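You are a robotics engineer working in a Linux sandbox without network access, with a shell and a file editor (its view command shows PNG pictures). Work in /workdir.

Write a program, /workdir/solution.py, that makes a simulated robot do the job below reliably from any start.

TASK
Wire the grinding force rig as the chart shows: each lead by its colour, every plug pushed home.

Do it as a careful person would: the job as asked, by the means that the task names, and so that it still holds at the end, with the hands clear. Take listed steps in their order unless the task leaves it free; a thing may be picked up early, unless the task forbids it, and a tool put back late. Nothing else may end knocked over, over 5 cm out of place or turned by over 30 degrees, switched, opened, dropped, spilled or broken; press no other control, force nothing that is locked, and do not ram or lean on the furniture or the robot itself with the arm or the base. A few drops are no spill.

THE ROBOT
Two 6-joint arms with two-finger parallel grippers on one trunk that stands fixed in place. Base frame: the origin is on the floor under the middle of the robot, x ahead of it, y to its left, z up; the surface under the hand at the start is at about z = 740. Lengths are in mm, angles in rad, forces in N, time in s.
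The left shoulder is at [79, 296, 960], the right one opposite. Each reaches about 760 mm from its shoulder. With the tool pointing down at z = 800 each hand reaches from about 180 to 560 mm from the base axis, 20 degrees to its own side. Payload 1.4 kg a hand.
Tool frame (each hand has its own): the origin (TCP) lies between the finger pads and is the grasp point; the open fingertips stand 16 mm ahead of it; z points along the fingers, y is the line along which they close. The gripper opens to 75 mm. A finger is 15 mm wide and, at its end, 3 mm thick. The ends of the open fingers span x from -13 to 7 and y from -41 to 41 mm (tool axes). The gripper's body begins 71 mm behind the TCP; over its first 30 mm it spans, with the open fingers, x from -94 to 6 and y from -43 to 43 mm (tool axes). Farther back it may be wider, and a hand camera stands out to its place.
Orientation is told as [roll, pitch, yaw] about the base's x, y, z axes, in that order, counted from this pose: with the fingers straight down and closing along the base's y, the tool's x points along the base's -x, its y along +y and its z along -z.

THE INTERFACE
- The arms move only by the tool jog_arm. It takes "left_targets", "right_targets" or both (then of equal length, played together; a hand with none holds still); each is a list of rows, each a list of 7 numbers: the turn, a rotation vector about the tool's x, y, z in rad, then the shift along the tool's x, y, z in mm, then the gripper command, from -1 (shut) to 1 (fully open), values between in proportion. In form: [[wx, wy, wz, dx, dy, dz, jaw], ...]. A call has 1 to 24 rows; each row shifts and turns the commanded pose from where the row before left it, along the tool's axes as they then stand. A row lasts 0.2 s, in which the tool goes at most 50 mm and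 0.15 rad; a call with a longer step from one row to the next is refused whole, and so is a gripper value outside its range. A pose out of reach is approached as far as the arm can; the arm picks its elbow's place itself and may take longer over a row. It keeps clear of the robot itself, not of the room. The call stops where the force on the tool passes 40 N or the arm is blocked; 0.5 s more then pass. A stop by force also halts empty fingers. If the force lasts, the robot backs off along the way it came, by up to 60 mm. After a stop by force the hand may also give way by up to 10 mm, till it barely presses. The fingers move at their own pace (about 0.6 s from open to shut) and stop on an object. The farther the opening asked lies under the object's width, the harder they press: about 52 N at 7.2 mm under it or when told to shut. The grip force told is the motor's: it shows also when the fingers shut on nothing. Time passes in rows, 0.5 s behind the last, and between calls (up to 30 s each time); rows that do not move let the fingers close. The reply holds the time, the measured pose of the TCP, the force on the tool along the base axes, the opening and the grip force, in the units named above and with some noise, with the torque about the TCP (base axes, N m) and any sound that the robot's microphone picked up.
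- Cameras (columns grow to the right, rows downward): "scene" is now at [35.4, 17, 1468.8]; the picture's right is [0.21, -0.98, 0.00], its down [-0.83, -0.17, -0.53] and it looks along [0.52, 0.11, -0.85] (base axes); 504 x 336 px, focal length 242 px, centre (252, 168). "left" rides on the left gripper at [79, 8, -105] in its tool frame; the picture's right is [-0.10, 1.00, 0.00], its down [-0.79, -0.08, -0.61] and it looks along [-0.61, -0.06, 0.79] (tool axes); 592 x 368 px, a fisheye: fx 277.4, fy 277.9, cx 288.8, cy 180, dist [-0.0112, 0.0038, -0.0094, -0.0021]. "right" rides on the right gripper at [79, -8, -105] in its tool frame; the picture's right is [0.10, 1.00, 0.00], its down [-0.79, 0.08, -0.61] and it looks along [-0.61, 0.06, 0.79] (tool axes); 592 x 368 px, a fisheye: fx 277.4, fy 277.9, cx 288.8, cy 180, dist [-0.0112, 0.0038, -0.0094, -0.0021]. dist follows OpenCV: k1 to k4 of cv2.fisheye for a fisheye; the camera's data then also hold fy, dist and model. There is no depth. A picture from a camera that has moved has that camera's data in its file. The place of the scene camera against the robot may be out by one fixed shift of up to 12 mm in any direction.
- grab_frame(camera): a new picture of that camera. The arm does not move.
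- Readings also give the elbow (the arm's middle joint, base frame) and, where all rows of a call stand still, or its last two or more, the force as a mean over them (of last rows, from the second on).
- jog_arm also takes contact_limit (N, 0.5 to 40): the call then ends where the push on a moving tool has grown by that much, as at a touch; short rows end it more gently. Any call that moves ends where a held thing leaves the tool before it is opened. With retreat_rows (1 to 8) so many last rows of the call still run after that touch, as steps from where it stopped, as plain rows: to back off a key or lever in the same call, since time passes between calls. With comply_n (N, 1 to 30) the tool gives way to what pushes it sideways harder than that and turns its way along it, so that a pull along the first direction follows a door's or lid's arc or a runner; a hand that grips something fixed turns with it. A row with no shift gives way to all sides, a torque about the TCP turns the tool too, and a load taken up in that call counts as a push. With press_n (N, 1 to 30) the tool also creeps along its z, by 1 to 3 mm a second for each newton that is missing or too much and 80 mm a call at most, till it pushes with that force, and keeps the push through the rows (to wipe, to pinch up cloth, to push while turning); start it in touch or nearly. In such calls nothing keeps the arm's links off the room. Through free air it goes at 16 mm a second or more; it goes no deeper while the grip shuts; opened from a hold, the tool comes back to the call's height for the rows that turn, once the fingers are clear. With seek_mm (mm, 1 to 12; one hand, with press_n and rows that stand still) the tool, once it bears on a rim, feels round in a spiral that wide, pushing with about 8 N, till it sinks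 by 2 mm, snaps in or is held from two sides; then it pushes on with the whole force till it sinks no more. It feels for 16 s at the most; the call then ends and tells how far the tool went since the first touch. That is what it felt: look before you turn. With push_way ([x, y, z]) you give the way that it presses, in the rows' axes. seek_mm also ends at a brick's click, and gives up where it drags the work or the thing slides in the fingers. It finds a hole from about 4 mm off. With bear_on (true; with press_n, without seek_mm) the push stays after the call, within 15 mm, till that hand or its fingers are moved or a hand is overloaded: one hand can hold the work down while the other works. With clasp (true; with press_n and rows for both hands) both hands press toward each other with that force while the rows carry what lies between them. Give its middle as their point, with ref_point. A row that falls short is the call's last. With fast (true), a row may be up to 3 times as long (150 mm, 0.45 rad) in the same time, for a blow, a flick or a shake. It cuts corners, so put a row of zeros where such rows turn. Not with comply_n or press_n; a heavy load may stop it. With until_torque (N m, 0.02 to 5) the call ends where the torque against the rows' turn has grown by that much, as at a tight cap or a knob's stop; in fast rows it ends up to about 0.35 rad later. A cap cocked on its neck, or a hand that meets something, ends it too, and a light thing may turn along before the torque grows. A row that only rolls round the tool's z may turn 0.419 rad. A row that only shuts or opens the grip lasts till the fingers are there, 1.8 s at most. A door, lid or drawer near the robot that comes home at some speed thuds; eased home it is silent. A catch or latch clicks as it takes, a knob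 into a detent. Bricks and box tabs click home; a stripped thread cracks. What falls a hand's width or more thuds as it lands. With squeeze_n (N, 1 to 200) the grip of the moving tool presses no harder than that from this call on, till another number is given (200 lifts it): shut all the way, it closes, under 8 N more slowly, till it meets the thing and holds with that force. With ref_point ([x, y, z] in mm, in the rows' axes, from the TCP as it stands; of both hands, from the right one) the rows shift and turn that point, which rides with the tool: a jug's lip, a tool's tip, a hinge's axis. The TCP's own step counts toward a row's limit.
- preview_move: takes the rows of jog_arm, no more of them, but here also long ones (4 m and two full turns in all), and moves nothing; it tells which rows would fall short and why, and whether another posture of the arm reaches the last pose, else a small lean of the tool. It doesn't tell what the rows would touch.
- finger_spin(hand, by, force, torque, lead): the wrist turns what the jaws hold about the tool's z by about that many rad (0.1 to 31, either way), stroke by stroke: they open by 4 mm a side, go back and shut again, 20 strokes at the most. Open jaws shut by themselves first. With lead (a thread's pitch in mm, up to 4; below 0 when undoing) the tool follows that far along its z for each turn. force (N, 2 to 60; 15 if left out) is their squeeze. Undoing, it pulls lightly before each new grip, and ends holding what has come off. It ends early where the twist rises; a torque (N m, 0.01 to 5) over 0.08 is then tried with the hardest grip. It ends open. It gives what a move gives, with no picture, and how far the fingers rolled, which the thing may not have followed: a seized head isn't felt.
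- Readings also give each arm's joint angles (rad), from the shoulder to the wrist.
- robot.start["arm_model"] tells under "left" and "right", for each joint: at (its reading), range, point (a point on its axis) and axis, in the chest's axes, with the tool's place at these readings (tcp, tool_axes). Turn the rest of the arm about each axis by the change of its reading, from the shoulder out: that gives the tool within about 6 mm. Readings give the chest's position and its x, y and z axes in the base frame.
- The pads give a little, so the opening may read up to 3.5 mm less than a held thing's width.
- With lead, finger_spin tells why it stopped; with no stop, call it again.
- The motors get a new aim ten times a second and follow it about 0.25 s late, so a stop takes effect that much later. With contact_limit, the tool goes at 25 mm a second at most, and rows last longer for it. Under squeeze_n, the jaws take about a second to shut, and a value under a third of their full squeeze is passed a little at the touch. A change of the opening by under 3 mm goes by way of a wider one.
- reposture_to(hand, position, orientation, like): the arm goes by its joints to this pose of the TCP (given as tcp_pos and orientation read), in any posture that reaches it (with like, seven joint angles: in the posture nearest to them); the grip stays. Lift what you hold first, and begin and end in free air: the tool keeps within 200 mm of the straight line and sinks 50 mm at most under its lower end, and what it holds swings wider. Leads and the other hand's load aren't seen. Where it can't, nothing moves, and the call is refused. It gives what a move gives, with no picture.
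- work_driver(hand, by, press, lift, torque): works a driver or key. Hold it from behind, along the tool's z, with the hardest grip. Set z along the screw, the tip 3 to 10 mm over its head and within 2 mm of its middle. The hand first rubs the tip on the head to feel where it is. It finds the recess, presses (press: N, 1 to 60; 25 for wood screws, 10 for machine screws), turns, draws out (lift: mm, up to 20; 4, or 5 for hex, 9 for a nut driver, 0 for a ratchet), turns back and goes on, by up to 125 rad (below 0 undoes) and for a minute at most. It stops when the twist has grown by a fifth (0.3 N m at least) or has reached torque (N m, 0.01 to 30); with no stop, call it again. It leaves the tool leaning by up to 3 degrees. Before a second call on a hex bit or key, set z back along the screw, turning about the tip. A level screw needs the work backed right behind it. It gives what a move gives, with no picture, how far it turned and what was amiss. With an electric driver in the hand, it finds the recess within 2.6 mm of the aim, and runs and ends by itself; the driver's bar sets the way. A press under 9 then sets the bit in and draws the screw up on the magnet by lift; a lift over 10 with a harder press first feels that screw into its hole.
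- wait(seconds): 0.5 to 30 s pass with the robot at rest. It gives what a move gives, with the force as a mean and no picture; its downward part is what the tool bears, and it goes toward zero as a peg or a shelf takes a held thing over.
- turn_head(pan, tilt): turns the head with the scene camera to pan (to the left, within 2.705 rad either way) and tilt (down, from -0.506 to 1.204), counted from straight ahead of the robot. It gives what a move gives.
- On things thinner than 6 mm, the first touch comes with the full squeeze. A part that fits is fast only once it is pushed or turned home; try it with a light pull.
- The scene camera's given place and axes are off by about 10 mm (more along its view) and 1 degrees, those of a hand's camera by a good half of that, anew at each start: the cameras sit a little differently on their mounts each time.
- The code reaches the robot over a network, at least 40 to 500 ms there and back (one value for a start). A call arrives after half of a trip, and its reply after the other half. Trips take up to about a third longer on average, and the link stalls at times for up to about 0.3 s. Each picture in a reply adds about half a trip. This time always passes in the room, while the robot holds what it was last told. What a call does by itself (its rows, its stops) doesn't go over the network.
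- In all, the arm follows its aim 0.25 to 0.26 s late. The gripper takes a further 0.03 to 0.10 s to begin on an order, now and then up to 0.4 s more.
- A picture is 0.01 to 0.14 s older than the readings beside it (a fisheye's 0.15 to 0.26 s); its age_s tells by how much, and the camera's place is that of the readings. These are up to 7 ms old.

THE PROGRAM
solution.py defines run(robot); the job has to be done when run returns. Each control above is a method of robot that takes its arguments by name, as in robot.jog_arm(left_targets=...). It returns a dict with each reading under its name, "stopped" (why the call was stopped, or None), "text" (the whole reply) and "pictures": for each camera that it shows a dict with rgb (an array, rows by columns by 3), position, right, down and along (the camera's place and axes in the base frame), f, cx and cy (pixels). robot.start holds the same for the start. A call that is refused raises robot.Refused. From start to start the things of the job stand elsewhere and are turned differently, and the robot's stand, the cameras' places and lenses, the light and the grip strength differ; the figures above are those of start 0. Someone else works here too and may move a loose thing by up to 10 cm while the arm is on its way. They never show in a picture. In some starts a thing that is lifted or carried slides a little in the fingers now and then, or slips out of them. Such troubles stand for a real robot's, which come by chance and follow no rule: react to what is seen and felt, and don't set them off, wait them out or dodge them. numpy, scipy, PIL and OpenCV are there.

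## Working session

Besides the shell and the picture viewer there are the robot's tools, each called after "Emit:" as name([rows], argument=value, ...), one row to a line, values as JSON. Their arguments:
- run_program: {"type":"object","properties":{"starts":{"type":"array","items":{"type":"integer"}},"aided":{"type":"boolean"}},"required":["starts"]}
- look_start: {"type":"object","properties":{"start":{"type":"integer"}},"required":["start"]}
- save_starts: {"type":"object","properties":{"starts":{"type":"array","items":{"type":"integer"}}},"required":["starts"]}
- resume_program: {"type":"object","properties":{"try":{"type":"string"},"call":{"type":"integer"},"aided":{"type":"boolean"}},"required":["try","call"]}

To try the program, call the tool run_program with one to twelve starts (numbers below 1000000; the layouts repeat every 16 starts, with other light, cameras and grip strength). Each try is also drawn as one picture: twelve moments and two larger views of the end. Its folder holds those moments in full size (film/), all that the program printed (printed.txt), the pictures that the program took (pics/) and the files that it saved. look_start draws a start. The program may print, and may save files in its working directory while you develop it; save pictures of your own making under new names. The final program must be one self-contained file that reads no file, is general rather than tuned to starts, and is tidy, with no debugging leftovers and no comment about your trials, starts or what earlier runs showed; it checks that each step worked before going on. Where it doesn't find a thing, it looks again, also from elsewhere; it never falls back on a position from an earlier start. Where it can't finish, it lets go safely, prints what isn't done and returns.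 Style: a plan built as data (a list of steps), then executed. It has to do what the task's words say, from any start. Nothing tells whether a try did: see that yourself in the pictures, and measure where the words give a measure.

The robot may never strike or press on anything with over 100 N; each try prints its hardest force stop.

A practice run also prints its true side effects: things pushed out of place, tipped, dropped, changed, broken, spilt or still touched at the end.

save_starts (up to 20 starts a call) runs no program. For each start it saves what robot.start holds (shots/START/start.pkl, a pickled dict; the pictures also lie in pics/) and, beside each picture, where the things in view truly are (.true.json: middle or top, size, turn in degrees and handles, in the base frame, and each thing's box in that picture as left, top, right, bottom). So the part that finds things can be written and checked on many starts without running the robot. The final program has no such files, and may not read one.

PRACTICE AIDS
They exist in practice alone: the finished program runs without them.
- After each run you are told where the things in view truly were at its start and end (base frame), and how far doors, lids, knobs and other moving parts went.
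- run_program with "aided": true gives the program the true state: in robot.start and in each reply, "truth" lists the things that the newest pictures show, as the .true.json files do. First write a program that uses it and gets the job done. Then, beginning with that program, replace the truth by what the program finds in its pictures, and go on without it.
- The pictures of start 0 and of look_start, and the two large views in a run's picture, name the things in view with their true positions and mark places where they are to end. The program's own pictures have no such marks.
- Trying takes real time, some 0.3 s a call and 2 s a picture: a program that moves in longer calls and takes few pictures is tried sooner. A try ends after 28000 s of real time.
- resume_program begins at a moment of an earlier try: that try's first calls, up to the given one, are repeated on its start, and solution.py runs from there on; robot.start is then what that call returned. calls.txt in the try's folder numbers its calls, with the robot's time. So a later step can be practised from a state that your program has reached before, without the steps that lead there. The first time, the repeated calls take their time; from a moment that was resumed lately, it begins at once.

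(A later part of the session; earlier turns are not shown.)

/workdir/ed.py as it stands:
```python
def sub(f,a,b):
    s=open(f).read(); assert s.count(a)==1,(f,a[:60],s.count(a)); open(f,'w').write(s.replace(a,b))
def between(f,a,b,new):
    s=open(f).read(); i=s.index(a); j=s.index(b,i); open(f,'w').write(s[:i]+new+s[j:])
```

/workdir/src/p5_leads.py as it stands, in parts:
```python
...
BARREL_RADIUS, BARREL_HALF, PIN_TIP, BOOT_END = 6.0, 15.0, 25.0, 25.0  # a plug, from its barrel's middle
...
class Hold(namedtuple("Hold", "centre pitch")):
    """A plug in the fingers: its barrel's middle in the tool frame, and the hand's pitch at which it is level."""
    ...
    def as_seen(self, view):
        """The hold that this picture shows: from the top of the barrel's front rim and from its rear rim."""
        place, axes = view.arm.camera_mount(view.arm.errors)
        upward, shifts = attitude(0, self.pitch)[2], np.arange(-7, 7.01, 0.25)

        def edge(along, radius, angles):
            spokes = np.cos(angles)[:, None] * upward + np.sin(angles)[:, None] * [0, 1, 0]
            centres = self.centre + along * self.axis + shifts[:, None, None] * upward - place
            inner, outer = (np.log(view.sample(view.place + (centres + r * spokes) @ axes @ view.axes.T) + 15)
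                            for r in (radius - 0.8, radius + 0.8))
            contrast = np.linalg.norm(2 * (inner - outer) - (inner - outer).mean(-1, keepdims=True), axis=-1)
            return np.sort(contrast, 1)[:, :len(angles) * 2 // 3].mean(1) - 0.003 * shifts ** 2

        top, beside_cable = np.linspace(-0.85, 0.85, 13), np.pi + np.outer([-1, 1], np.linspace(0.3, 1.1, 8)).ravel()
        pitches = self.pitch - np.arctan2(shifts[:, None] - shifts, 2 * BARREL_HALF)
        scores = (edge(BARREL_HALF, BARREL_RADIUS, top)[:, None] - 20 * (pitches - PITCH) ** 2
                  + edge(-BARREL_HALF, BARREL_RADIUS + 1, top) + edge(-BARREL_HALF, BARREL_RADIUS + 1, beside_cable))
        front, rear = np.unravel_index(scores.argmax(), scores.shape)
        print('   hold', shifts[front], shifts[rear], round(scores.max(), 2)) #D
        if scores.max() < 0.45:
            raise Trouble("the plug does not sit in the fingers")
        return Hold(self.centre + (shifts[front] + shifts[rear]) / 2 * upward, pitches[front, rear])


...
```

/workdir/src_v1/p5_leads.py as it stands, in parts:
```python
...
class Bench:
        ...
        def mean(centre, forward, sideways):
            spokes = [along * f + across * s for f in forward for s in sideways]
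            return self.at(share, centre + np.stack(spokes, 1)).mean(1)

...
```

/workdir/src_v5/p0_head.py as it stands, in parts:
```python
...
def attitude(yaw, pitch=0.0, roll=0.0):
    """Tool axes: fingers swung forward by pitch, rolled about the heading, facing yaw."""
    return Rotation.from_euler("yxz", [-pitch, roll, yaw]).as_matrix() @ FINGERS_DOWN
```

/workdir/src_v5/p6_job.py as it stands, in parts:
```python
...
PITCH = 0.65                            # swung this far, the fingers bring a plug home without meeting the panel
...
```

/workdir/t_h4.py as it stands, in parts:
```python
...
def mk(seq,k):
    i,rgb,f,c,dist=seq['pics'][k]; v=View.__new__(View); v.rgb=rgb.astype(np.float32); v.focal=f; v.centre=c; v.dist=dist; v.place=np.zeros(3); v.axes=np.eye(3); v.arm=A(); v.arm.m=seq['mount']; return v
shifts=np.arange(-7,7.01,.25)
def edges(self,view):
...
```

```bash
cd /workdir; cat src/p2_view.py src/p3_rings.py src/p4_rig.py; cat t_h4.py; cat mk.sh src/e_log.py src/e_try.py
```

```text
# ---------------------------------------------------------------- cameras

def camera_axes(picture):
    return Rotation.from_matrix(np.array([picture[k] for k in ("right", "down", "along")]).T).as_matrix()


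def white_balanced(rgb):
    """The picture without its colour cast, taking the bench and the wall for grey."""
    pixels = rgb[::3, ::3].reshape(-1, 3)
    pixels = pixels[(pixels.min(1) > 35) & (pixels.max(1) < 235) & (pixels.max(1) < 1.5 * pixels.min(1))]
    if not len(pixels):
        return rgb
    return rgb / np.median(pixels / pixels.mean(1, keepdims=True), 0)


class View:
    """A picture with its lens and, for a hand camera, the joints that it was taken at."""

    def __init__(self, picture, arm=None, q=None, slack=None):
        self.rgb = white_balanced(np.asarray(picture["rgb"], np.float32))
        self.focal = np.array([picture["f"], picture.get("fy", picture["f"])])
        self.centre = np.array([picture["cx"], picture["cy"]])
        self.dist = picture.get("dist")
        self.arm, self.q, self.slack = arm, q, slack
        self.place, self.axes = np.array(picture["position"], float), camera_axes(picture)
        self.opening = arm.width if arm else None
        self.update()

    def update(self):
        if self.arm:
            self.place, self.axes = self.arm.camera_pose(self.q, self.slack, self.arm.errors)

    def stretch(self, angle):
        return 1 + sum(k * angle ** (2 * n + 2) for n, k in enumerate(self.dist))

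    def lens(self, points):
        """Pixels of points given in the camera's own axes."""
        if self.dist is None:
            return points[..., :2] / points[..., 2:] * self.focal + self.centre
        side = np.linalg.norm(points[..., :2], axis=-1, keepdims=True) + 1e-9
        angle = np.minimum(np.arctan2(side, points[..., 2:]), 1.4)
        return points[..., :2] / side * angle * self.stretch(angle) * self.focal + self.centre

    def pixels(self, points):
        return self.lens((points - self.place) @ self.axes)

    def rays(self, pixels):
        """Unit directions of pixels in the base frame."""
        xy = (pixels - self.centre) / self.focal
        if self.dist is None:
            return unit(np.concatenate([xy, np.ones_like(xy[..., :1])], -1)) @ self.axes.T
        angle = bent = np.linalg.norm(xy, axis=-1, keepdims=True)
        for _ in range(8):
            angle = bent / self.stretch(angle)
        return np.concatenate([unit(xy) * np.sin(angle), np.cos(angle)], -1) @ self.axes.T

    def on_plane(self, pixels, point, normal):
        rays = self.rays(pixels)
        return self.place + rays * ((point - self.place) @ normal / (rays @ normal))[..., None]

    def shows(self, points, margin=4):
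        pixels = self.pixels(points)
        inside = ((pixels > margin) & (pixels < np.array(self.rgb.shape[1::-1]) - 1 - margin)).all(-1)
        return inside & (unit(points - self.place) @ self.axes[:, 2] > 0.55)

    def sample(self, points, image=None):
        """The picture's (or a same-sized image's) values at a two-dimensional array of points."""
        pixels = self.pixels(points).astype(np.float32)
        return cv2.remap(self.rgb if image is None else image, pixels[..., 0], pixels[..., 1], cv2.INTER_LINEAR)

    def fingers(self):
        """Mask of the pixels that the hand's own fingers cover."""
        mask = np.zeros(self.rgb.shape[:2], np.float32)
        place, axes = self.arm.camera_mount(self.arm.errors)
        for side, sections in product((-1, 1), (FINGER[:2], FINGER[1:])):
            points = np.array([[x, side * (self.opening / 2 + y), z] for z, front, thick in sections
                               for x in (5.5, front) for y in (0, thick)])
            fill_hull(mask, self.lens((points - place) @ axes))
        return mask


def fill_hull(mask, pixels):
    cv2.fillConvexPoly(mask, cv2.convexHull(np.round(pixels).astype(np.int32)), 1.0)


def plane_grid(origin, across, down, columns, rows):
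    return origin + columns[None, :, None] * across + rows[:, None, None] * down


def outline(pixels, corner, shape, fine=4):
    """Soft mask of the pixels' convex hull, in a window of this shape that begins at corner."""
    mask = np.zeros((shape[0] * fine, shape[1] * fine), np.uint8)
    hull = cv2.convexHull(np.round(((pixels - corner + 0.5) * fine - 0.5) * 16).astype(np.int32))
    cv2.fillConvexPoly(mask, hull, 255, cv2.LINE_8, 4)
    return cv2.resize(mask, shape[::-1], interpolation=cv2.INTER_AREA).astype(np.float32) / 255


def peak(scores):
    """Column and row of the highest score, to a fraction of a step."""
    row, column = np.clip(np.unravel_index(scores.argmax(), scores.shape), 1, np.array(scores.shape) - 2)

    def vertex(a, b, c):
        return np.clip((a - c) / (2 * (a - 2 * b + c) - 1e-9), -1, 1)

    return np.array([column + vertex(*scores[row, column - 1:column + 2]),
                     row + vertex(*scores[row - 1:row + 2, column])])


# ---------------------------------------------------------------- finding sockets

Ring = namedtuple("Ring", "pixel device")
CIRCLE = np.linspace(0, 2 * np.pi, 12, endpoint=False)


def ring_colours(view, centres, yaw, scale=1.0):
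    """Colours of the hole, the brass and the panel round each centre, on an upright panel facing yaw."""
    spokes = np.cos(CIRCLE)[:, None] * rightward(yaw) + np.sin(CIRCLE)[:, None] * UP
    radii = np.array([0.7, 1.8, 5.5, 6.5, 7.5, 10.8, 12.0]) * scale
    colours = view.sample(centres[:, None] + (radii[:, None, None] * spokes).reshape(-1, 3))
    colours = colours.reshape(len(centres), len(radii), len(CIRCLE), 3) + 4
    return colours[:, :2].mean((1, 2)), colours[:, 2:5].mean(1), colours[:, 5:].mean(1)


def brassiness(colour):
    red, green, blue = np.moveaxis(colour, -1, 0)
    return np.minimum(red, 2.6 * green - 0.8 * red) - blue


def ring_score(hole, brass, panel):
    """High for a dark hole in a whole, even ring of brass that stands out from its panel."""
    level = brass[..., 0].mean(1)
    whole = np.sort(brassiness(brass), 1)[:, :4].mean(1) / level
    dark = (np.sort(brass[..., 0], 1)[:, :4].mean(1) - hole[:, 0]) / level
    distinct = np.median(brassiness(brass) - brassiness(panel), 1) / level
    return np.minimum(np.minimum(whole, 1.3 * dark), 1.3 * distinct)


def device_of(view, point, yaw):
    """Which device a ring belongs to, by the colour of the panel beside it."""
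    beside = plane_grid(point, rightward(yaw), -UP, np.array([-22, -19, -16, 16, 19, 22]), np.arange(-4, 13, 4))
    red, _, blue = np.median(view.sample(beside), (0, 1)) + 4
    brass = ring_colours(view, point[None], yaw)[1][..., 0].mean()
    if red > 2.0 * blue:
        return "heat probe"
    if blue > 1.35 * red:
        return "amplifier"
    return "force plate" if blue > 0.72 * brass else "logger"


def ring_middle(view, point, yaw, radius=9.5):
    """Pixel of the exact middle of the ring seen about at a point: where it is most symmetric."""
    steps = np.arange(-14, 14.01, 0.5)
    patch = view.sample(plane_grid(point, rightward(yaw), -UP, steps, steps))
    patch = cv2.GaussianBlur(np.dstack([patch[..., 0], 1.5 * brassiness(patch)]), (0, 0), 1.0)
    y, x = np.mgrid[-19:20, -19:20]
    inside = np.hypot(x, y) <= 2 * radius

    def lopsided(shift):
        part = [cv2.getRectSubPix(patch[..., c], (39, 39), (28 + shift[0], 28 + shift[1])) for c in (0, 1)]
        part = np.dstack(part)
        return ((part - part[::-1, ::-1])[inside] ** 2).mean()

    shift = minimize(lopsided, [0, 0], method="Nelder-Mead", bounds=[(-5, 5)] * 2,
                     options={"initial_simplex": [[0, 0], [1, 0], [0, 1]], "xatol": 0.03, "fatol": 1e9}).x / 2
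    return view.pixels(point + shift[0] * rightward(yaw) - shift[1] * UP)


def ring_near(view, point, yaw, reach):
    """Pixel of the free ring that lies within reach of a point of its panel, or None."""
    steps = np.arange(-reach, reach + 0.1)
    centres = plane_grid(point, rightward(yaw), -UP, steps, steps).reshape(-1, 3)
    scores = ring_score(*ring_colours(view, centres, yaw))
    view.ring_score = scores.max() #D
    return ring_middle(view, centres[scores.argmax()], yaw, 6.0) if scores.max() > 0.15 else None


def find_rings(view):
    """Every free socket that a hand camera's picture shows."""
    red = np.log(view.rgb[..., 0] + 12)
    spots = []
    for size in (1.3, 2.2, 3.6):
        dip = cv2.GaussianBlur(red, (0, 0), 2 * size) - cv2.GaussianBlur(red, (0, 0), size)
        spots.append(np.argwhere((dip > 0.025) & (dip == cv2.dilate(dip, np.ones((5, 5)))))[:, ::-1])
    spots = np.vstack(spots).astype(float)
    spots = spots[view.rays(spots)[:, 2] < -0.1]
    centres = view.on_plane(spots, SOCKET_Z * UP, UP)
    centres = centres[np.linalg.norm(centres - view.place, axis=1) < 480]
    if not len(centres):
        return []
    yaws = (-0.4, 0.0, 0.4)
    scores = np.array([np.max([ring_score(*ring_colours(view, centres, yaw, scale)) for scale in (0.86, 1, 1.16)], 0)
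                       for yaw in yaws])
    rings, taken = [], []
    for k in np.argsort(-scores.max(0)):
        if scores[:, k].max() < 0.17:
            break
        if all(np.linalg.norm(centres[k] - other) > 22 for other in taken):
            yaw = yaws[scores[:, k].argmax()]
            taken.append(centres[k])
            rings.append(Ring(ring_middle(view, centres[k], yaw), device_of(view, centres[k], yaw)))
    return rings


def find_fingertips(views):
    """Each open finger's tip: its place in the tool frame and its pixel, the same in all these views."""
    light = np.quantile([np.log(view.rgb.max(2) + 10) for view in views], 0.7, axis=0).astype(np.float32)
    place, axes = views[0].arm.mount
    tips, slack = [], 30
    for side in (-1, 1):
        wedge = np.array([[x, side * (37.5 + y), z] for z, front, thick in FINGER[:2]
                          for x in (5.5, front) for y in (0, thick)])
        pixels = views[0].lens((wedge - place) @ axes)
        left, top = np.round(pixels[0]).astype(int) - [15, 8]
        shape = cv2.GaussianBlur(outline(pixels, [left, top], (27, 31)), (0, 0), 0.9)
        window = light[top - slack:top + 27 + slack, left - slack:left + 31 + slack]
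        scores = cv2.matchTemplate(window, -shape, cv2.TM_CCOEFF_NORMED)
        if scores.max() > 0.8:
            tips.append((wedge[0], pixels[0] + peak(scores) - slack))
    return tips


# ---------------------------------------------------------------- the rig

Sighting = namedtuple("Sighting", "view device offsets pixels")


def on_front(pose, offsets):
    """Points at socket height on the front of a device whose front's middle is at pose = (x, y, yaw)."""
    return np.array([pose[0], pose[1], SOCKET_Z]) + np.multiply.outer(offsets, rightward(pose[2]))


def off_sight(seen, pose, higher=0.0):
    """How far the sockets of a device in this pose lie off the lines along which they were seen."""
    return np.cross(on_front(pose, seen.offsets) + higher * UP - seen.view.place, seen.view.rays(seen.pixels))


def box_corners(pose, left, right, near, far, low, high):
    return np.array([[pose[0], pose[1], TABLE] + u * rightward(pose[2]) + v * heading(pose[2]) + w * UP
                     for u in (left, right) for v in (near, far) for w in (low, high)])


def hand_points(opening):
    """Points on the edges of the fingers, the gripper's body, the wrist and the camera, in the tool frame."""
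    half = opening / 2
    sections = [(z, front, 5.5, half + thick) for z, front, thick in FINGER]
    sections += [(-60, -80, 5.5, max(half + 32, 46)), (-71, -94, 6, 46), (-101, -94, 6, 46), (-170, -80, -10, 35)]
    table = np.array(sections)[::-1]
    points = []
    for z in np.r_[np.linspace(16, -101, 17), -135, -170]:
        front, rear, side = (np.interp(z, table[:, 0], table[:, k]) for k in (1, 2, 3))
        points += [[x, y, z] for x in np.linspace(front, rear, 5) for y in (-side, 0, side)]
    points += [[x, y, z] for x in (64, 96) for y in (-24, 0, 24) for z in (-125, -90)]
    return np.array(points)


class Rig:
    """Where the devices stand and what is plugged in; their sockets also calibrate the arms."""

    def __init__(self):
        self.poses = {}
        self.plugged = {}

    def socket(self, socket):
        device, label = socket
        return on_front(self.poses[device], RIG[device].sockets[label]), self.poses[device][2]

    def corner(self, device, end):
        """A device's left (-1) or right (1) front corner on the bench, and the ways along its front and its side."""
        pose = self.poses[device]
        return on_front(pose, end * RIG[device].width / 2) * [1, 1, 0] + TABLE * UP, -end * rightward(pose[2]), heading(pose[2])

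    def sightings(self, view):
        """The rings of this view, sorted to their sockets."""
        rings, found = find_rings(view), []
        for device, box in RIG.items():
            free = np.array([u for label, u in box.sockets.items() if (device, label) not in self.plugged], float)
            pixels = np.array([ring.pixel for ring in rings if ring.device == device])
            if not len(free) or not len(pixels):
                continue
            spots = view.on_plane(pixels, SOCKET_Z * UP, UP)
            order = np.argsort(-spots[:, 1])
            gaps = np.linalg.norm(np.diff(spots[order], axis=0), axis=1)
            if len(pixels) == len(free) and (abs(gaps / np.diff(free) - 1) < 0.25).all():
                found.append(Sighting(view, device, free, pixels[order]))
            elif device in self.poses:
                expected = on_front(self.poses[device], free)
                spots = view.on_plane(pixels, expected[0], heading(self.poses[device][2]))
                misses = np.linalg.norm(expected[:, None] - spots, axis=2)
                near = misses.min(1) < 12
                if near.any():
                    found.append(Sighting(view, device, free[near], pixels[misses.argmin(1)[near]]))
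        return found

    def place_roughly(self, seen):
        spots = seen.view.on_plane(seen.pixels, SOCKET_Z * UP, UP)
        yaw = self.poses[seen.device][2] if seen.device in self.poses else 0.0
        if len(spots) > 1:
            yaw = np.arctan2(*(spots[-1] - spots[0])[:2] * [1, -1])
        middle = spots.mean(0) - seen.offsets.mean() * rightward(yaw)
        self.poses[seen.device] = np.array([middle[0], middle[1], yaw])

    def calibrate(self, arm, sightings, tips, devices):
        """Fit the arm's errors and the devices' poses to all sightings; return each one's misfit in pixels."""
        joints, slack = np.array([[seen.view.q, seen.view.slack] for seen in sightings]).transpose(1, 0, 2)
        which = np.concatenate([[k] * len(seen.offsets) for k, seen in enumerate(sightings)])
        pixels = np.vstack([seen.pixels for seen in sightings])
        lens, count = sightings[0].view.lens, len(ERROR_USUAL)
        start = np.array([self.poses[device] for device in devices])

        def unpack(x):
            poses = start + x[count:].reshape(-1, 3) * [50, 50, 0.5]
            return ERROR_USUAL + x[:count] * ERROR_SPREAD, dict(zip(devices, poses))

        def misfit(errors, poses):
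            places, axes = arm.camera_pose(joints, slack, errors)
            points = np.vstack([on_front(poses[seen.device], seen.offsets) for seen in sightings])
            return lens(np.einsum("ni,nij->nj", points - places[which], axes[which])) - pixels

        def residuals(x, outlier):
            errors, poses = unpack(x)
            rings = misfit(errors, poses).ravel()
            place, axes = arm.camera_mount(errors)
            fingers = [lens((point - place) @ axes) - pixel for point, pixel in tips]
            return np.r_[rings / 0.3 / (1 + (rings / outlier) ** 2) ** 0.33, np.ravel(fingers) / 0.3, x]

        x = np.r_[(arm.errors - ERROR_USUAL) / ERROR_SPREAD, np.zeros(start.size)]
        for outlier in (5.0, 0.8):
            x = least_squares(residuals, x, args=(outlier,), max_nfev=25, ftol=1e-4).x
        arm.errors, poses = unpack(x)
        self.poses.update(poses)
        for seen in sightings:
            seen.view.update()
        off = np.linalg.norm(misfit(arm.errors, poses), axis=1)
        return np.array([np.median(off[which == k]) for k in range(len(sightings))])

    def face(self, sightings):
        """Turn a device about its one free socket till its front looks the same in all these sightings of it."""
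        device, offset = sightings[0].device, sightings[0].offsets[0]
        box, ring = RIG[device], on_front(self.poses[device], offset)
        across, up = np.arange(4 - box.width / 2, box.width / 2 - 4) - offset, np.arange(-36, 26)
        images = [(np.log(seen.view.rgb.mean(-1) + 15), cv2.dilate(seen.view.fingers(), np.ones((9, 9))))
                  for seen in sightings]

        def likeness(yaw):
            fronts = []
            for (view, _, _, pixels), (grey, fingers) in zip(sightings, images):
                points = plane_grid(view.on_plane(pixels[0], ring, heading(yaw)), rightward(yaw), UP, across, up)
                front = view.sample(points, grey)
                detail = np.clip(cv2.GaussianBlur(front, (0, 0), 1) - cv2.GaussianBlur(front, (0, 0), 3), -0.15, 0.15)
                fronts.append(unit((detail * (view.shows(points) & (view.sample(points, fingers) < 0.5))).ravel()))
            return sum(a @ b for a, b in combinations(fronts, 2))

        yaw = max(np.linspace(-0.9, 0.9, 73), key=likeness)
        self.poses[device] = np.r_[(ring - offset * rightward(yaw))[:2], yaw]

    def misplaced(self, seen):
        """How far these rings are from where their device is thought to stand."""
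        return np.linalg.norm(off_sight(seen, self.poses[seen.device]), axis=1).max()

    def follow(self, sightings, spread=(2.0, 2.0, 0.02)):
        """Bring a device's pose up to date from new sightings of it."""
        before = self.poses[sightings[0].device]

        def residuals(x):
            off = np.vstack([off_sight(seen, x[:3], x[3]) for seen in sightings])
            return np.r_[off.ravel() / 0.3, (x[:3] - before) / spread, x[3] / 0.9]

        self.poses[sightings[0].device] = least_squares(residuals, np.r_[before, 0]).x[:3]

    def solids(self):
        """Everything to keep clear of, as (pose, left, right, near, far, low, high)."""
        solids = [(pose, -RIG[name].width / 2, RIG[name].width / 2, 0, RIG[name].depth, 0, RIG[name].height)
                  for name, pose in self.poses.items()]
        if "heat probe" in self.poses:
            solids.append((self.poses["heat probe"], -45, 45, 30, 60, 70, 127))
        for device, label in self.plugged:
            offset = RIG[device].sockets[label]
            solids.append((self.poses[device], offset - 7, offset + 7, -45, 0, 32, 47))
        return solids

    def distance(self, points):
        """How far each point is from the nearest solid or the space under it; below zero inside."""
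        nearest = np.full(points.shape[:-1], 1000.0)
        for pose, left, right, near, far, _, high in self.solids():
            local = points - [pose[0], pose[1], TABLE]
            u, v = local @ rightward(pose[2]), local @ heading(pose[2])
            out = np.stack([np.maximum(left - u, u - right), np.maximum(near - v, v - far), local[..., 2] - high], -1)
            nearest = np.minimum(nearest, np.linalg.norm(np.maximum(out, 0), axis=-1) + np.minimum(out.max(-1), 0))
        return nearest

    def hidden(self, view):
        """Mask of the pixels that the solids cover."""
        mask = np.zeros(view.rgb.shape[:2], np.float32)
        shares = np.linspace(0, 1, 5)[:, None, None, None]
        for solid in self.solids():
            corners = box_corners(*solid)
            points = (corners * shares + corners[:, None] * (1 - shares)).reshape(-1, 3)
            points = points[unit(points - view.place) @ view.axes[:, 2] > 0.2]
            if len(points) > 2:
                fill_hull(mask, view.pixels(points))
        return mask

from dev import *
data=pickle.load(open('v/holds.pkl','rb'))
class A:
    errors=None
    def camera_mount(s,e): return s.m
def mk(seq,k):
    i,rgb,f,c,dist=seq['pics'][k]; v=View.__new__(View); v.rgb=rgb.astype(np.float32); v.focal=f; v.centre=c; v.dist=dist; v.place=np.zeros(3); v.axes=np.eye(3); v.arm=A(); v.arm.m=seq['mount']; return v
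shifts=np.arange(-7,7.01,.25)
def edges(self,view):
    place,axes=view.arm.m; upward=attitude(0,self.pitch)[2]
    def edge(along,radius,angles):
        spokes=np.cos(angles)[:,None]*upward+np.sin(angles)[:,None]*[0,1,0]
        centres=self.centre+along*self.axis+shifts[:,None,None]*upward-place
        inner,outer=(np.log(view.sample(view.place+(centres+r*spokes)@axes@view.axes.T)+15) for r in (radius-.8,radius+.8))
        contrast=np.linalg.norm(2*(inner-outer)-(inner-outer).mean(-1,keepdims=True),axis=-1)
        return np.sort(contrast,1)[:,:len(angles)*2//3].mean(1)
    sector=np.linspace(.3,1.1,8)
    return edge(BARREL_HALF,BARREL_RADIUS,np.linspace(-.9,.9,13)),edge(-BARREL_HALF,BARREL_RADIUS+1,np.pi+np.r_[-sector,sector]),edge(-BARREL_HALF,BARREL_RADIUS+1,np.linspace(-.8,.8,13)),upward
def old(F,R,T): return (F-.003*shifts**2)[:,None]+R-.003*shifts**2-.012*(shifts[:,None]-shifts)**2
def geo(F,R,T): return 2*np.sqrt(F[:,None]*R)-.003*shifts[:,None]**2-.003*shifts**2-.012*(shifts[:,None]-shifts)**2
def top(F,R,T): return old(F,R+T,0)
def cube(F,R,T): return 3*np.cbrt(F[:,None]*R*(T+.05))-.003*shifts[:,None]**2-.003*shifts**2-.012*(shifts[:,None]-shifts)**2
def geot(F,R,T): return geo(F,R,T)+.5*T
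def est(h,v,fn):
    F,R,T,up=edges(h,v); s=fn(F,R,T); f,r=shifts[list(np.unravel_index(s.argmax(),s.shape))]
    return Hold(h.centre+(f+r)/2*up,h.pitch-np.arctan2(f-r,30)),f,r,s.max()
if __name__=='__main__':
  for fn in (old,geo,top,cube,geot):
    J=[];bad=[];rec=[];S=[]
    for seq in data:
        h=Hold(*seq['hold'])
        for k in range(len(seq['pics'])):
            v=mk(seq,k); h,f,r,s=est(h,v,fn); S.append(s)
            if k: 
                J.append(max(abs(f),abs(r)))
                if J[-1]>2.4: bad.append((seq['run'][4:],seq['pics'][k][0],seq['colour'],float(f),float(r),round(float(s),2)))
            if k==2:
                for d in (-5,-3,3,5):
                    _,f,r,_=est(Hold(h.centre-d*attitude(0,h.pitch)[2],h.pitch),v,fn); rec.append(max(abs(f-d),abs(r-d))<1.3)
    print(fn.__name__,np.bincount(np.array(J,int)),'recover',np.mean(rec).round(3),'min',np.sort(S)[:3]); print('   ',bad)
#!/bin/bash
cd /workdir; cat src/p*.py src/e_log.py src/e_$1.py > solution.py; python3 -m pyflakes solution.py 2>/dev/null | head; python3 -c "import solution"
import pickle, traceback
np.set_printoptions(precision=2,suppress=True,linewidth=200)
class Logged:
    def __init__(s,robot): s._r=robot; s.log=[]; s.extra=[]; s.n=0
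    def __getattr__(s,k): return getattr(s._r,k)
    def grab_frame(s,camera):
        r=s._r.grab_frame(camera=camera); s.n+=1
        import inspect
        s.log.append([camera,r.get('truth'),'/'.join(f.function for f in inspect.stack()[2:4])]); return r
    def jog_arm(s,**k):
        s.n+=1
        if s.n>1000: raise RuntimeError('dev budget')
        return s._r.jog_arm(**k)
    def reposture_to(s,**k): s.n+=1; return s._r.reposture_to(**k)
    def turn_head(s,**k): s.n+=1; return s._r.turn_head(**k)
    def save(s):
        pickle.dump((s.log,{k:v for k,v in s._r.start.items() if k!='pictures'}),open('log.pkl','wb')); pickle.dump(s.extra,open('extra.pkl','wb'))
_run=run
def run(robot):
    import sys,time
    robot=Logged(robot); robot.out=sys.stdout; sys.stdout=open('trace.txt','w',buffering=1); t=time.time()
    try: _run(robot)
    except Exception: traceback.print_exc()
    sys.stdout.close();sys.stdout=robot.out
    print('real',round(time.time()-t),'cpu',round(time.process_time()),'pics',len(robot.log))
    robot.save()
```

```bash
cd /workdir; cat > t_h8.py <<'E'
from t_h4 import *
def run_(absw,chg,firstchg=None):
    J=[];bad=[];S=[];P=[];rec=[]
    for seq in data:
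        h=Hold(*seq['hold'])
        for k in range(len(seq['pics'])):
            v=mk(seq,k)
            def one(h):
                F,R,T,up=edges(h,v)
                pit=h.pitch-np.arctan2(shifts[:,None]-shifts,30)
                pr=.003*shifts**2
                s=(F-pr)[:,None]+R+T-2*pr-absw*(pit-PITCH)**2-chg*(shifts[:,None]-shifts)**2
                i,j=np.unravel_index(s.argmax(),s.shape); f,r=shifts[i],shifts[j]
                return Hold(h.centre+(f+r)/2*up,pit[i,j]),f,r,s.max()
            h,f,r,s=one(h); S.append(s); P.append(h.pitch)
            if k:
                J.append(max(abs(f),abs(r)))
                if J[-1]>2.4: bad.append((seq['run'][4:],seq['pics'][k][0],float(f),float(r),round(float(s),2)))
            if k==2:
                for d in (-5,-3,3,5):
                    _,f,r,_=one(Hold(h.centre-d*attitude(0,h.pitch)[2],h.pitch)); rec.append(max(abs(f-d),abs(r-d))<1.3)
    print(absw,chg,np.bincount(np.array(J,int)),'rec',np.mean(rec).round(3),'min',np.sort(S)[:3].round(2),'pitch',np.percentile(P,[0,1,50,99,100]).round(2)); print('   ',bad,flush=True)
for a,c in((20,0),(20,.012),(12,.012),(12,.02),(20,.02)): run_(a,c)
E
time python3 t_h8.py
```

```text
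20 0 [470  32   6   2   0   1] rec 0.992 min [1.07 1.08 1.12] pitch [0.52 0.59 0.66 0.72 0.75]
    [('start32', 40, 2.5, 0.0, 2.43), ('start35', 68, -3.25, 0.5, 1.84), ('start54', 64, -2.75, -0.25, 1.12), ('start20', 59, 5.75, 0.25, 1.51), ('start58', 66, 3.25, 0.0, 2.06)]
20 0.012 [483  28] rec 0.994 min [1.06 1.08 1.1 ] pitch [0.57 0.6  0.66 0.72 0.75]
    []
12 0.012 [478  30   1   2] rec 0.996 min [1.05 1.07 1.08] pitch [0.52 0.6  0.66 0.72 0.75]
    [('start35', 68, -3.25, 0.25, 1.68), ('start54', 64, -2.5, -0.25, 1.05), ('start58', 66, 3.25, 0.0, 1.94)]
12 0.02 [482  28   0   1] rec 0.996 min [1.06 1.08 1.1 ] pitch [0.57 0.6  0.66 0.72 0.75]
    [('start58', 66, 3.0, 0.0, 1.86)]
20 0.02 [485  25   0   0   1] rec 0.994 min [1.05 1.08 1.1 ] pitch [0.59 0.6  0.66 0.71 0.74]
    [('start35', 68, -4.0, -4.75, 1.64)]
real	0m10.573s
user	0m10.462s
sys	0m0.095s
```

```bash
cd /workdir; python3 - <<'E'
from ed import *
sub('src/p5_leads.py','''        scores = (edge(BARREL_HALF, BARREL_RADIUS, top)[:, None] - 20 * (pitches - PITCH) ** 2
                  + edge(-BARREL_HALF, BARREL_RADIUS + 1, top) + edge(-BARREL_HALF, BARREL_RADIUS + 1, beside_cable))
''','''        scores = (edge(BARREL_HALF, BARREL_RADIUS, top)[:, None]
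                  + edge(-BARREL_HALF, BARREL_RADIUS + 1, top) + edge(-BARREL_HALF, BARREL_RADIUS + 1, beside_cable)
                  - 20 * (pitches - PITCH) ** 2 - 11 * (pitches - self.pitch) ** 2)
''')
E
python3 t_h7.py; grep -v "   lag" runs/057_start56/trace.txt | grep -B12 -A8 "stopped" | cut -c1-220; echo ======; grep -v "   lag" runs/057_start53/trace.txt | grep -B8 -A4 "stopped" | cut -c1-220
```

```text
[1.09 1.14 1.19 1.2 ] 18
   ring [0.   0.15 0.12] [-0.4   1.11  0.  ]
   before [-4.17  0.19  0.98] 11.7
   in [1.9  0.34 0.09] 11.7
   push 6 [ 8.58 -0.83  1.67] 11.7
      ! 167 heard: snap
   push 8.5 [14.17 -0.9   2.19] 11.7
   rest [11.57  0.43  0.45] 11.7
   seated red 0.71 -0.56
red ('force plate', 'X') [412.84 363.38 746.  ] 72 0.7546672 call 173 pic 48
   clutter [np.int64(0), np.int64(0), np.int64(0)] 1200.0 False
   near 6.1 -2.2 0.7 0.8056224
   down 0 0 2.2 -2 [-4.2 -2.3 10.3] [ 2.1  -1.06 -6.65] 1.4
      ! 183 stopped in row 1 (left hand): the force on the tool passed its limit at 40 N (the readings are from after the stop); the commanded pose is now the measured one
   down 0 0 2.7 -2 [-2.9 -0.9  6.9] [ 0.57 -0.7  -5.61] 1.4
   hold 2.5 3.25 2.69
   hold 0.0 0.25 2.7
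   ring score 0.49
   ring [-0.01  0.04  1.33] [0.71 0.77 0.  ]
   hold -0.25 0.0 2.43
   ring score 0.52
   ring [-0.04  0.2   1.21] [-0.25 -0.62  0.  ]
======
   hold -7.0 -5.5 0.79
   ring score 0.54
   ring [-0.01  0.05 -0.44] [-0.4  -0.07  0.  ]
   before [-4.74  0.12  0.57] 11.8
   in [ 0.99  0.4  -1.06] 11.8
   push 6 [ 5.96  1.11 -3.78] 11.8
   push 8.5 [ 8.73  1.13 -3.3 ] 11.8
      ! 88 heard: snap
      ! 88 stopped in row 8 (right hand): the arm was blocked; the commanded pose is now the measured one
   push 10.5 [10.44 -0.08 -5.26] 11.8
   rest [10.49 -0.78 -4.99] 11.8
   seated white 0.82 -0.5
white ('logger', 'FORCE') [ 406.68 -343.43  746.  ] -84 0.8155836 call 98 pic 33
--
   hold -6.0 -4.5 1.09
   ring score 0.41
   ring [ 0.    0.04 -2.07] [-1.19  1.77  0.  ]
   before [-4.88  0.37  0.75] 11.8
   in [ 3.29  0.04 -0.32] 11.8
   push 6 [ 6.4  -0.66  3.4 ] 11.8
   push 8.5 [ 7.14 -0.7   2.22] 11.8
   push 10.5 [ 7.38 -0.44  2.39] 11.8
      ! 247 stopped in row 8 (right hand): the arm was blocked; the commanded pose is now the measured one
   push 12 [-5.42 -0.88 -8.94] 11.8
   rest [3.36 0.24 2.81] 11.8
   out [-17.21   0.29  -3.8 ] 11.8
   hold 0.0 4.5 1.16
--
   ring [ 0.    0.02 -1.97] [-0.63  1.14  0.  ]
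   hold -0.25 0.25 0.99
   ring score 0.38
   ring [ 0.01  0.05 -1.45] [-0.55  2.26  0.  ]
   before [-4.42  0.63 -0.14] 11.8
   in [ 3.8  -0.15 -0.22] 11.8
   push 6 [12.98 -0.22  2.71] 11.8
      ! 294 heard: snap
      ! 294 stopped in row 8 (right hand): the arm was blocked; the commanded pose is now the measured one
   push 8.5 [15.65 -0.23  0.78] 11.8
   rest [15.7   0.43  1.05] 11.8
   seated yellow 1.0 -0.26
yellow ('logger', 'HEAT') [ 313.16 -248.92  746.  ] 127 0.7775847 call 302 pic 68
--
   push 8.5 [14.45 -3.05  0.61] 11.8
   rest [10.4   1.35 -0.46] 11.8
   seated green 0.65 -0.4
green ('force plate', 'Y') [295.71 253.23 746.  ] 114 0.69461113 call 505 pic 103
   clutter [np.int64(0), np.int64(0), np.int64(0)] 40.61109 False
   SHIFT green (np.float64(77.57719361793724), Pinch(cost=np.float64(60.0), spot=array([295.71, 253.23, 746.  ]), yaw=np.float64(1.992881500314608), reach=0.0, grasp=Grasp(yaw=np.float64(-1.148711153275185), pitch=0.0, r
   down 0 0 6.6 1 [-2.6  0.  10.3] [ 1.08 -6.6  -4.39] 1.5
   width 11.8
      ! 519 stopped in row 3 (left hand): the force on the tool passed its limit at 40 N (the readings are from after the stop); the commanded pose is now the measured one
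connect green: the left arm was stopped: stopped in row 3 (left hand): the force on the tool passed its limit at 40 N (the readings are from after the stop); the commanded pose is now the measured one
      ! 521 stopped in row 5 (left hand): the force on the tool passed its limit at 40 N (the readings are from after the stop); the commanded pose is now the measured one
green ('force plate', 'Y') [303.22 250.87 746.  ] 108 0.70910335 call 524 pic 106
   clutter [np.int64(0), np.int64(0), np.int64(0)] 34.73494 False
   SHIFT green (np.float64(104.0450628377042), Pinch(cost=np.float64(72.25), spot=array([320.32, 204.99, 746.  ]), yaw=np.float64(1.9308055683746925), reach=49.0, grasp=Grasp(yaw=np.float64(-1.2107870852151006), pitch=0.
   down 0 0 5.9 1 [-0.3  0.9  6.3] [-3.36  0.34 -8.07] 1.2
   width 2.0
      ! 538 stopped in row 3 (left hand): the force on the tool passed its limit at 40 N (the readings are from after the stop); the commanded pose is now the measured one
connect green: the left arm was stopped: stopped in row 3 (left hand): the force on the tool passed its limit at 40 N (the readings are from after the stop); the commanded pose is now the measured one
green ('force plate', 'Y') [311.74 250.83 746.  ] 102 0.7183854 call 544 pic 109
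   clutter [np.int64(0), np.int64(0), np.int64(0)] 41.484276 False
   SHIFT green (np.float64(71.95246451533801), Pinch(cost=np.float64(60.0), spot=array([311.74, 250.83, 746.  ]), yaw=np.float64(1.7769949576916337), reach=0.0, grasp=Grasp(yaw=np.float64(-1.3645976958981585), pitch=0.0,
   down 0 0 6.1 1 [-1.8 -0.8  9.1] [-1.01  2.87 -7.06] 0.9
```

```bash
cd /workdir; grep -l "relocate" runs/*/trace.txt | tr '\n' ' '; echo; grep -h -A1 "relocate" runs/*/trace.txt | grep -v "   lag" | head -40; grep -h "   moved" runs/*/trace.txt; cat src/e_unc.py; ls runs | tail -30 | tr '\n' ' '; ls old; grep -h "TROUBLE" runs/05[3-7]*/printed.txt | cut -c1-150
```

```text
runs/027_start0/trace.txt runs/027_start4/trace.txt runs/028_start18/trace.txt runs/028_start22/trace.txt runs/028_start23/trace.txt runs/028_start24/trace.txt runs/028_start25/trace.txt runs/028_start26/trace.txt runs/028_start27/trace.txt runs/032_start29/trace.txt runs/032_start34/trace.txt runs/032_start36/trace.txt runs/032_start38/trace.txt runs/032_start39/trace.txt runs/032_start40/trace.txt runs/035_start54/trace.txt runs/039_start4/trace.txt runs/041_start52/trace.txt runs/041_start68/trace.txt runs/042_start36/trace.txt runs/042_start4/trace.txt runs/042_start52/trace.txt runs/042_start68/trace.txt runs/043_start4/trace.txt runs/044_start4/trace.txt runs/045_start36/trace.txt runs/045_start4/trace.txt runs/046_start4/trace.txt runs/048_start4/trace.txt runs/049_start4/trace.txt runs/050_start4/trace.txt runs/051_start4/trace.txt runs/052_start4/trace.txt runs/054_start4/trace.txt runs/056_start4/trace.txt runs/057_start20/trace.txt 
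   relocate logger
   moved [ -1.19 -11.12  -0.06]
--
   relocate amplifier
   moved [0.16 2.09 0.01]
--
   relocate force plate
   moved [-1.84 -7.32  0.06]
--
   relocate force plate
   moved [0. 0. 0.]
   relocate force plate
   moved [0. 0. 0.]
   relocate force plate
   moved [ -0.15 -23.72   0.18]
--
   relocate force plate
   moved [0. 0. 0.]
--
   relocate force plate
   moved [0. 0. 0.]
--
   relocate force plate
   moved [-1.91  1.26  0.  ]
--
   relocate force plate
   moved [0. 0. 0.]
   relocate force plate
   moved [0. 0. 0.]
   relocate force plate
   moved [0. 0. 0.]
   relocate force plate
   moved [0. 0. 0.]
--
   relocate force plate
   moved [0. 0. 0.]
--
   relocate force plate
   moved [0. 0. 0.]
--
   moved [ -1.19 -11.12  -0.06]
   moved [0.16 2.09 0.01]
   moved [-1.84 -7.32  0.06]
   moved [0. 0. 0.]
   moved [0. 0. 0.]
   moved [ -0.15 -23.72   0.18]
   moved [0. 0. 0.]
   moved [0. 0. 0.]
   moved [-1.91  1.26  0.  ]
   moved [0. 0. 0.]
   moved [0. 0. 0.]
   moved [0. 0. 0.]
   moved [0. 0. 0.]
   moved [0. 0. 0.]
   moved [0. 0. 0.]
   moved [0. 0. 0.]
   moved [0. 0. 0.]
   moved [0. 0. 0.]
   moved [-1.47 -0.27 -0.  ]
   moved [0. 0. 0.]
   moved [ 3.79 -2.95  0.01]
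   moved [0. 0. 0.]
   moved [ 0.25 -0.8  -0.04]
   moved [-9.18 -1.47  0.29]
   moved [ 8.89 -0.53  0.01]
   moved [-5.73 -1.06  0.12]
   moved [-7.93  1.36  0.22]
   moved [ 0.11 -0.14  0.  ]
   moved [ 2.83 -8.51  0.18]
   moved [ 2.11 -5.42  0.17]
   moved [ 9.61 -1.17 -0.21]
   moved [ 7.68 -4.44 -0.01]
   moved [-1.08 -0.04 -0.01]
   moved [0.62 0.13 0.  ]
   moved [-2.52 -2.4  -0.02]
   moved [-2.04  1.21  0.01]
   moved [-5.58 -1.11 -0.01]
   moved [ 1.23 -1.37 -0.  ]
   moved [ 0.13 -0.24  0.  ]
   moved [ 5.2   4.91 -0.01]
   moved [ 2.83  5.13 -0.01]
   moved [ 5.15  4.8  -0.01]
   moved [ 3.75  4.95 -0.01]
   moved [ 2.69  4.91 -0.01]
   moved [ 5.69  5.29 -0.01]
   moved [ 3.41  4.94 -0.01]
   moved [ -0.13 -14.88   0.17]
   moved [ 1.65 -6.37  0.05]
   moved [13.5   1.18  0.  ]
   moved [ 1.39  1.59 -0.01]
   moved [ 0.5  -0.92  0.  ]
   moved [-0.76  0.   -0.  ]
   moved [ 0.14 -0.09  0.  ]
   moved [-0.13  0.15  0.  ]
   moved [ 0.36 -0.04  0.  ]
   moved [-0.89  0.31  0.  ]
   moved [-2.46  1.09  0.  ]
   moved [ 0.63 -0.11  0.  ]
   moved [ 0.73 -1.39  0.  ]
   moved [-2.17  0.35 -0.01]
   moved [ 1.17 -1.08  0.01]
   moved [ 0.47 -0.1   0.03]
   moved [-1.73  0.26  0.  ]
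   moved [0.2  0.21 0.  ]
   moved [-0.31 -0.17  0.  ]
   moved [ 1.96 -0.52  0.  ]
   moved [-0.53 15.47 -0.1 ]
   moved [ 0.41  6.85 -0.05]
   moved [ 2.19  6.02 -0.05]
   moved [ 0.27 10.85 -0.07]
   moved [ 2.59 17.25 -0.12]
   moved [ 1.93 -0.45 -0.  ]
   moved [-0.18  0.11  0.  ]
   moved [ 0.25 -0.03 -0.  ]
   moved [ 0.11 -0.1   0.  ]
   moved [-0.26  0.34 -0.  ]
   moved [-2.64 -5.42  0.04]
   moved [ 0.2  -0.35  0.  ]
   moved [-0.01 -0.16 -0.  ]
   moved [ -2.36 -14.13   0.11]
   moved [4.97 5.92 0.01]
   moved [3.19 7.83 0.01]
   moved [5.78 6.76 0.  ]
   moved [3.04 5.43 0.01]
   moved [4.86 7.5  0.01]
   moved [4.99 6.97 0.01]
   moved [ 4.24  7.48 -0.  ]
   moved [4.41 7.89 0.  ]
   moved [  2.26 -13.8    0.2 ]
   moved [  3.1  -33.24   0.12]
   moved [  4.17 -27.07   0.  ]
   moved [ 0.79 16.92 -0.11]
   moved [ 2.89 13.94 -0.1 ]
   moved [-1.02 -0.97 -0.  ]
   moved [-0.46  0.06  0.  ]
   moved [ 1.13  0.26 -0.  ]
   moved [ 4.99 16.28 -0.12]
   moved [-1.05 -0.62 -0.01]
   moved [ 0.82 10.85 -0.07]
   moved [ 1.8  17.   -0.13]
   moved [-0.49  0.22 -0.  ]
   moved [ 0.24 -0.02 -0.  ]
   moved [ 0.07 -0.19  0.  ]
   moved [-0.26  0.14 -0.  ]
   moved [ 0.03 -0.04 -0.  ]
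   moved [ 1.59 19.37 -0.12]
   moved [ 0.98  9.49 -0.08]
   moved [ 3.19 13.26 -0.1 ]
   moved [ 5.65 12.63 -0.1 ]
   moved [ 0.19  8.28 -0.05]
   moved [ 3.74 20.08 -0.14]
   moved [-1.26 -0.74 -0.  ]
   moved [ 5.26 14.47 -0.1 ]
   moved [ 1.44  8.14 -0.08]
   moved [ 0.11 -0.04  0.  ]
   moved [ 0.01 -0.11 -0.  ]
   moved [0.06 1.39 0.  ]
   moved [ 0.23  0.07 -0.  ]
   moved [ 0.45  0.16 -0.01]
   moved [ 3.88 13.6  -0.09]
   moved [ 1.84  2.53 -0.02]
   moved [0.3  0.89 0.01]
   moved [ 0.55 -0.1   0.  ]
   moved [-0.72 -0.09 -0.  ]
   moved [0.12 1.45 0.01]
   moved [ 0.03 -0.08 -0.  ]
   moved [ 0.33 -0.1  -0.  ]
   moved [ 4.67 25.04 -0.15]
   moved [ 5.47 20.86 -0.19]
   moved [-0.48 -4.16  0.05]
   moved [-0.36 -1.07  0.03]
   moved [-0.29 -3.54  0.04]
   moved [-1.32 -3.11  0.04]
   moved [ 5.59 24.39 -0.2 ]
   moved [ -3.02 -13.08   0.09]
   moved [ 5.81 21.92 -0.17]
   moved [-0.25  0.17  0.03]
   moved [0.63 2.21 0.01]
   moved [-1.04  2.03  0.01]
   moved [ 1.45  4.72 -0.04]
   moved [-0.87 -0.29 -0.  ]
   moved [0.86 0.97 0.  ]
def _exp(robot):
    job=Job(robot); job.survey('left'); job.search('left'); job.uncover('red'); job.connect('red'); job.connect('red')
def run(robot):
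    robot=Logged(robot); import sys; robot.out=sys.stdout;  sys.stdout=open('trace.txt','w',buffering=1)
    try: _exp(robot)
    except Exception: traceback.print_exc()
    robot.save(); sys.stdout=robot.out
042_start4 042_start52 042_start68 043_start4 044_start4 045_start36 045_start4 046_start4 047_start4 048_start4 049_start4 050_start4 051_start4 052_start4 053_start4 054_start4 055_start4 056_start4 057_start20 057_start46 057_start47 057_start48 057_start49 057_start51 057_start53 057_start56 057_start57 057_start58 057_start60 057_start77 b0.py
c0.py
d0.py
e.py
e_lift.py
e_peel.py
e_peel_pn.py
e_push.py
k0.py
lib0.py
lib1.py
t.py
t2.py
TROUBLE connect ('yellow',) socket OUT of the heat probe is not where it was
TROUBLE connect ('white',) the white plug is not seen where it was
TROUBLE connect ('yellow',) the yellow plug has turned in the fingers
TROUBLE connect ('green',) the left arm was stopped: stopped in row 3 (left hand): the force on the tool passed its limit at 40 N (the readings are fr
TROUBLE connect ('green',) the left arm was stopped: stopped in row 3 (left hand): the force on the tool passed its limit at 40 N (the readings are fr
TROUBLE connect ('blue',) the left arm did not get to [227.  26. 794.]
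TROUBLE connect ('blue',) the left arm did not get to [227.  27. 794.]
```

```bash
cd /workdir; ls runs/057_start46; cat runs/057_start46/printed.txt | head; sed -n 1,12p runs/057_start46/calls.txt | cut -c1-200; cat dev.py | head -60
```

```text
calls.txt
extra.pkl
film
film.png
log.pkl
pics
printed.txt
solution.py
trace.txt
TROUBLE connect ('white',) the white plug is not seen where it was
real 1225 cpu 44 pics 119
1 2.4 s jog_arm
2 4.7 s jog_arm
3 5.1 s grab_frame
4 8.2 s jog_arm
5 8.6 s grab_frame
6 12.8 s jog_arm
7 13.2 s grab_frame
8 16.1 s jog_arm
9 16.5 s grab_frame
10 19.5 s jog_arm
11 19.9 s grab_frame
12 24.4 s jog_arm
import sys,glob,json,pickle,os,re,time
sys.path.insert(0,'/workdir')
os.environ['OMP_NUM_THREADS']='1';os.environ['OPENBLAS_NUM_THREADS']='1'
import numpy as np,cv2
np.set_printoptions(precision=2,suppress=True,linewidth=200)
for _f in sorted(glob.glob('/workdir/src/p*.py')): exec(compile(open(_f).read(),_f,'exec'))
def loadpic(f):
    p=json.load(open(f[:-4]+'.json')); p['rgb']=cv2.imread(f)[:,:,::-1].copy()
    for k in('position','right','down','along'): p[k]=np.array(p[k])
    return p
class Fake: pass
def load(run):
    """arms and all views of a run"""
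    d=f'/workdir/runs/{run}'
    log,st=pickle.load(open(d+'/log.pkl','rb'))
    st=dict(st); st['pictures']={c:loadpic(f'{d}/pics/000_{c}.png') for c in('left','right','scene')}
    rb=Fake(); rb.start=st; arms={s:Arm(rb,s) for s in('left','right')}
    fs=[f for f in sorted(glob.glob(d+'/pics/*.png'),key=lambda f:int(os.path.basename(f).split('_')[0])) if not os.path.basename(f).startswith('000_')]
    views=[]
    for f,l in zip(fs,log):
        p=loadpic(f); c=l[0]
        if c=='scene': v=View(p)
        else:
            a=arms[c]; rot=camera_axes(p)@a.mount[1].T
            a.pass_through(a.chain.inverse(p['position']-rot@a.mount[0],rot,a.chain.home)[0]); v=View(p,a,a.q,a.slack)
        v.tag=l[2]; v.truth=l[1]; v.file=f; v.cam=c; views.append(v)
    return arms,views
def sheet(ims,cols,name='a',sc=1):
    H=max(i.shape[0] for i in ims);W=max(i.shape[1] for i in ims);o=[]
    for i in ims:
        i=np.clip(i,0,255).astype(np.uint8)
        if i.ndim==2: i=np.dstack([i]*3)
        t=np.zeros((H,W,3),np.uint8); t[:i.shape[0],:i.shape[1]]=i; o.append(t)
    while len(o)%cols: o.append(o[0]*0)
    m=np.vstack([np.hstack(o[i:i+cols]) for i in range(0,len(o),cols)])
    if sc!=1: m=cv2.resize(m,None,fx=sc,fy=sc,interpolation=cv2.INTER_AREA if sc<1 else cv2.INTER_CUBIC)
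    cv2.imwrite(f'/workdir/v/{name}.png',m[:,:,::-1])
def up(v): return np.ascontiguousarray((v.rgb[::-1,::-1] if v.arm else v.rgb).clip(0,255)).astype(np.uint8)
def txt(im,s,xy=(2,12),c=(255,255,0),sz=.4): cv2.putText(im,str(s),(int(xy[0]),int(xy[1])),0,sz,c,1,cv2.LINE_AA); return im

def recal(run):
    """arms calibrated offline from the survey views of a run"""
    arms,V=load(run); ex=[e for e in pickle.load(open(f'/workdir/runs/{run}/extra.pkl','rb')) if e[0] in arms]; rig=Rig(); rig.poses={k:v.copy() for k,v in ex[-1][2].items()}
    for side,_,P in ex:
        a=arms[side]; vs=[v for v in V if v.cam==side and 'look_from' in v.tag]
        for _ in range(2):
            S=[x for v in vs for x in rig.sightings(v) if x.device in rig.poses]
            m=rig.calibrate(a,S,find_fingertips(vs),sorted({x.device for x in S}))
    for v in V: v.update()
    return arms,V,rig
def truth(s):
    T={}
    for f in glob.glob(f'/workdir/shots/{s%16}/pics/*.true.json'):
        for t in json.load(open(f))['things']: T[(t['name'],tuple(t['centre']))]=t
    return list(T.values())
```

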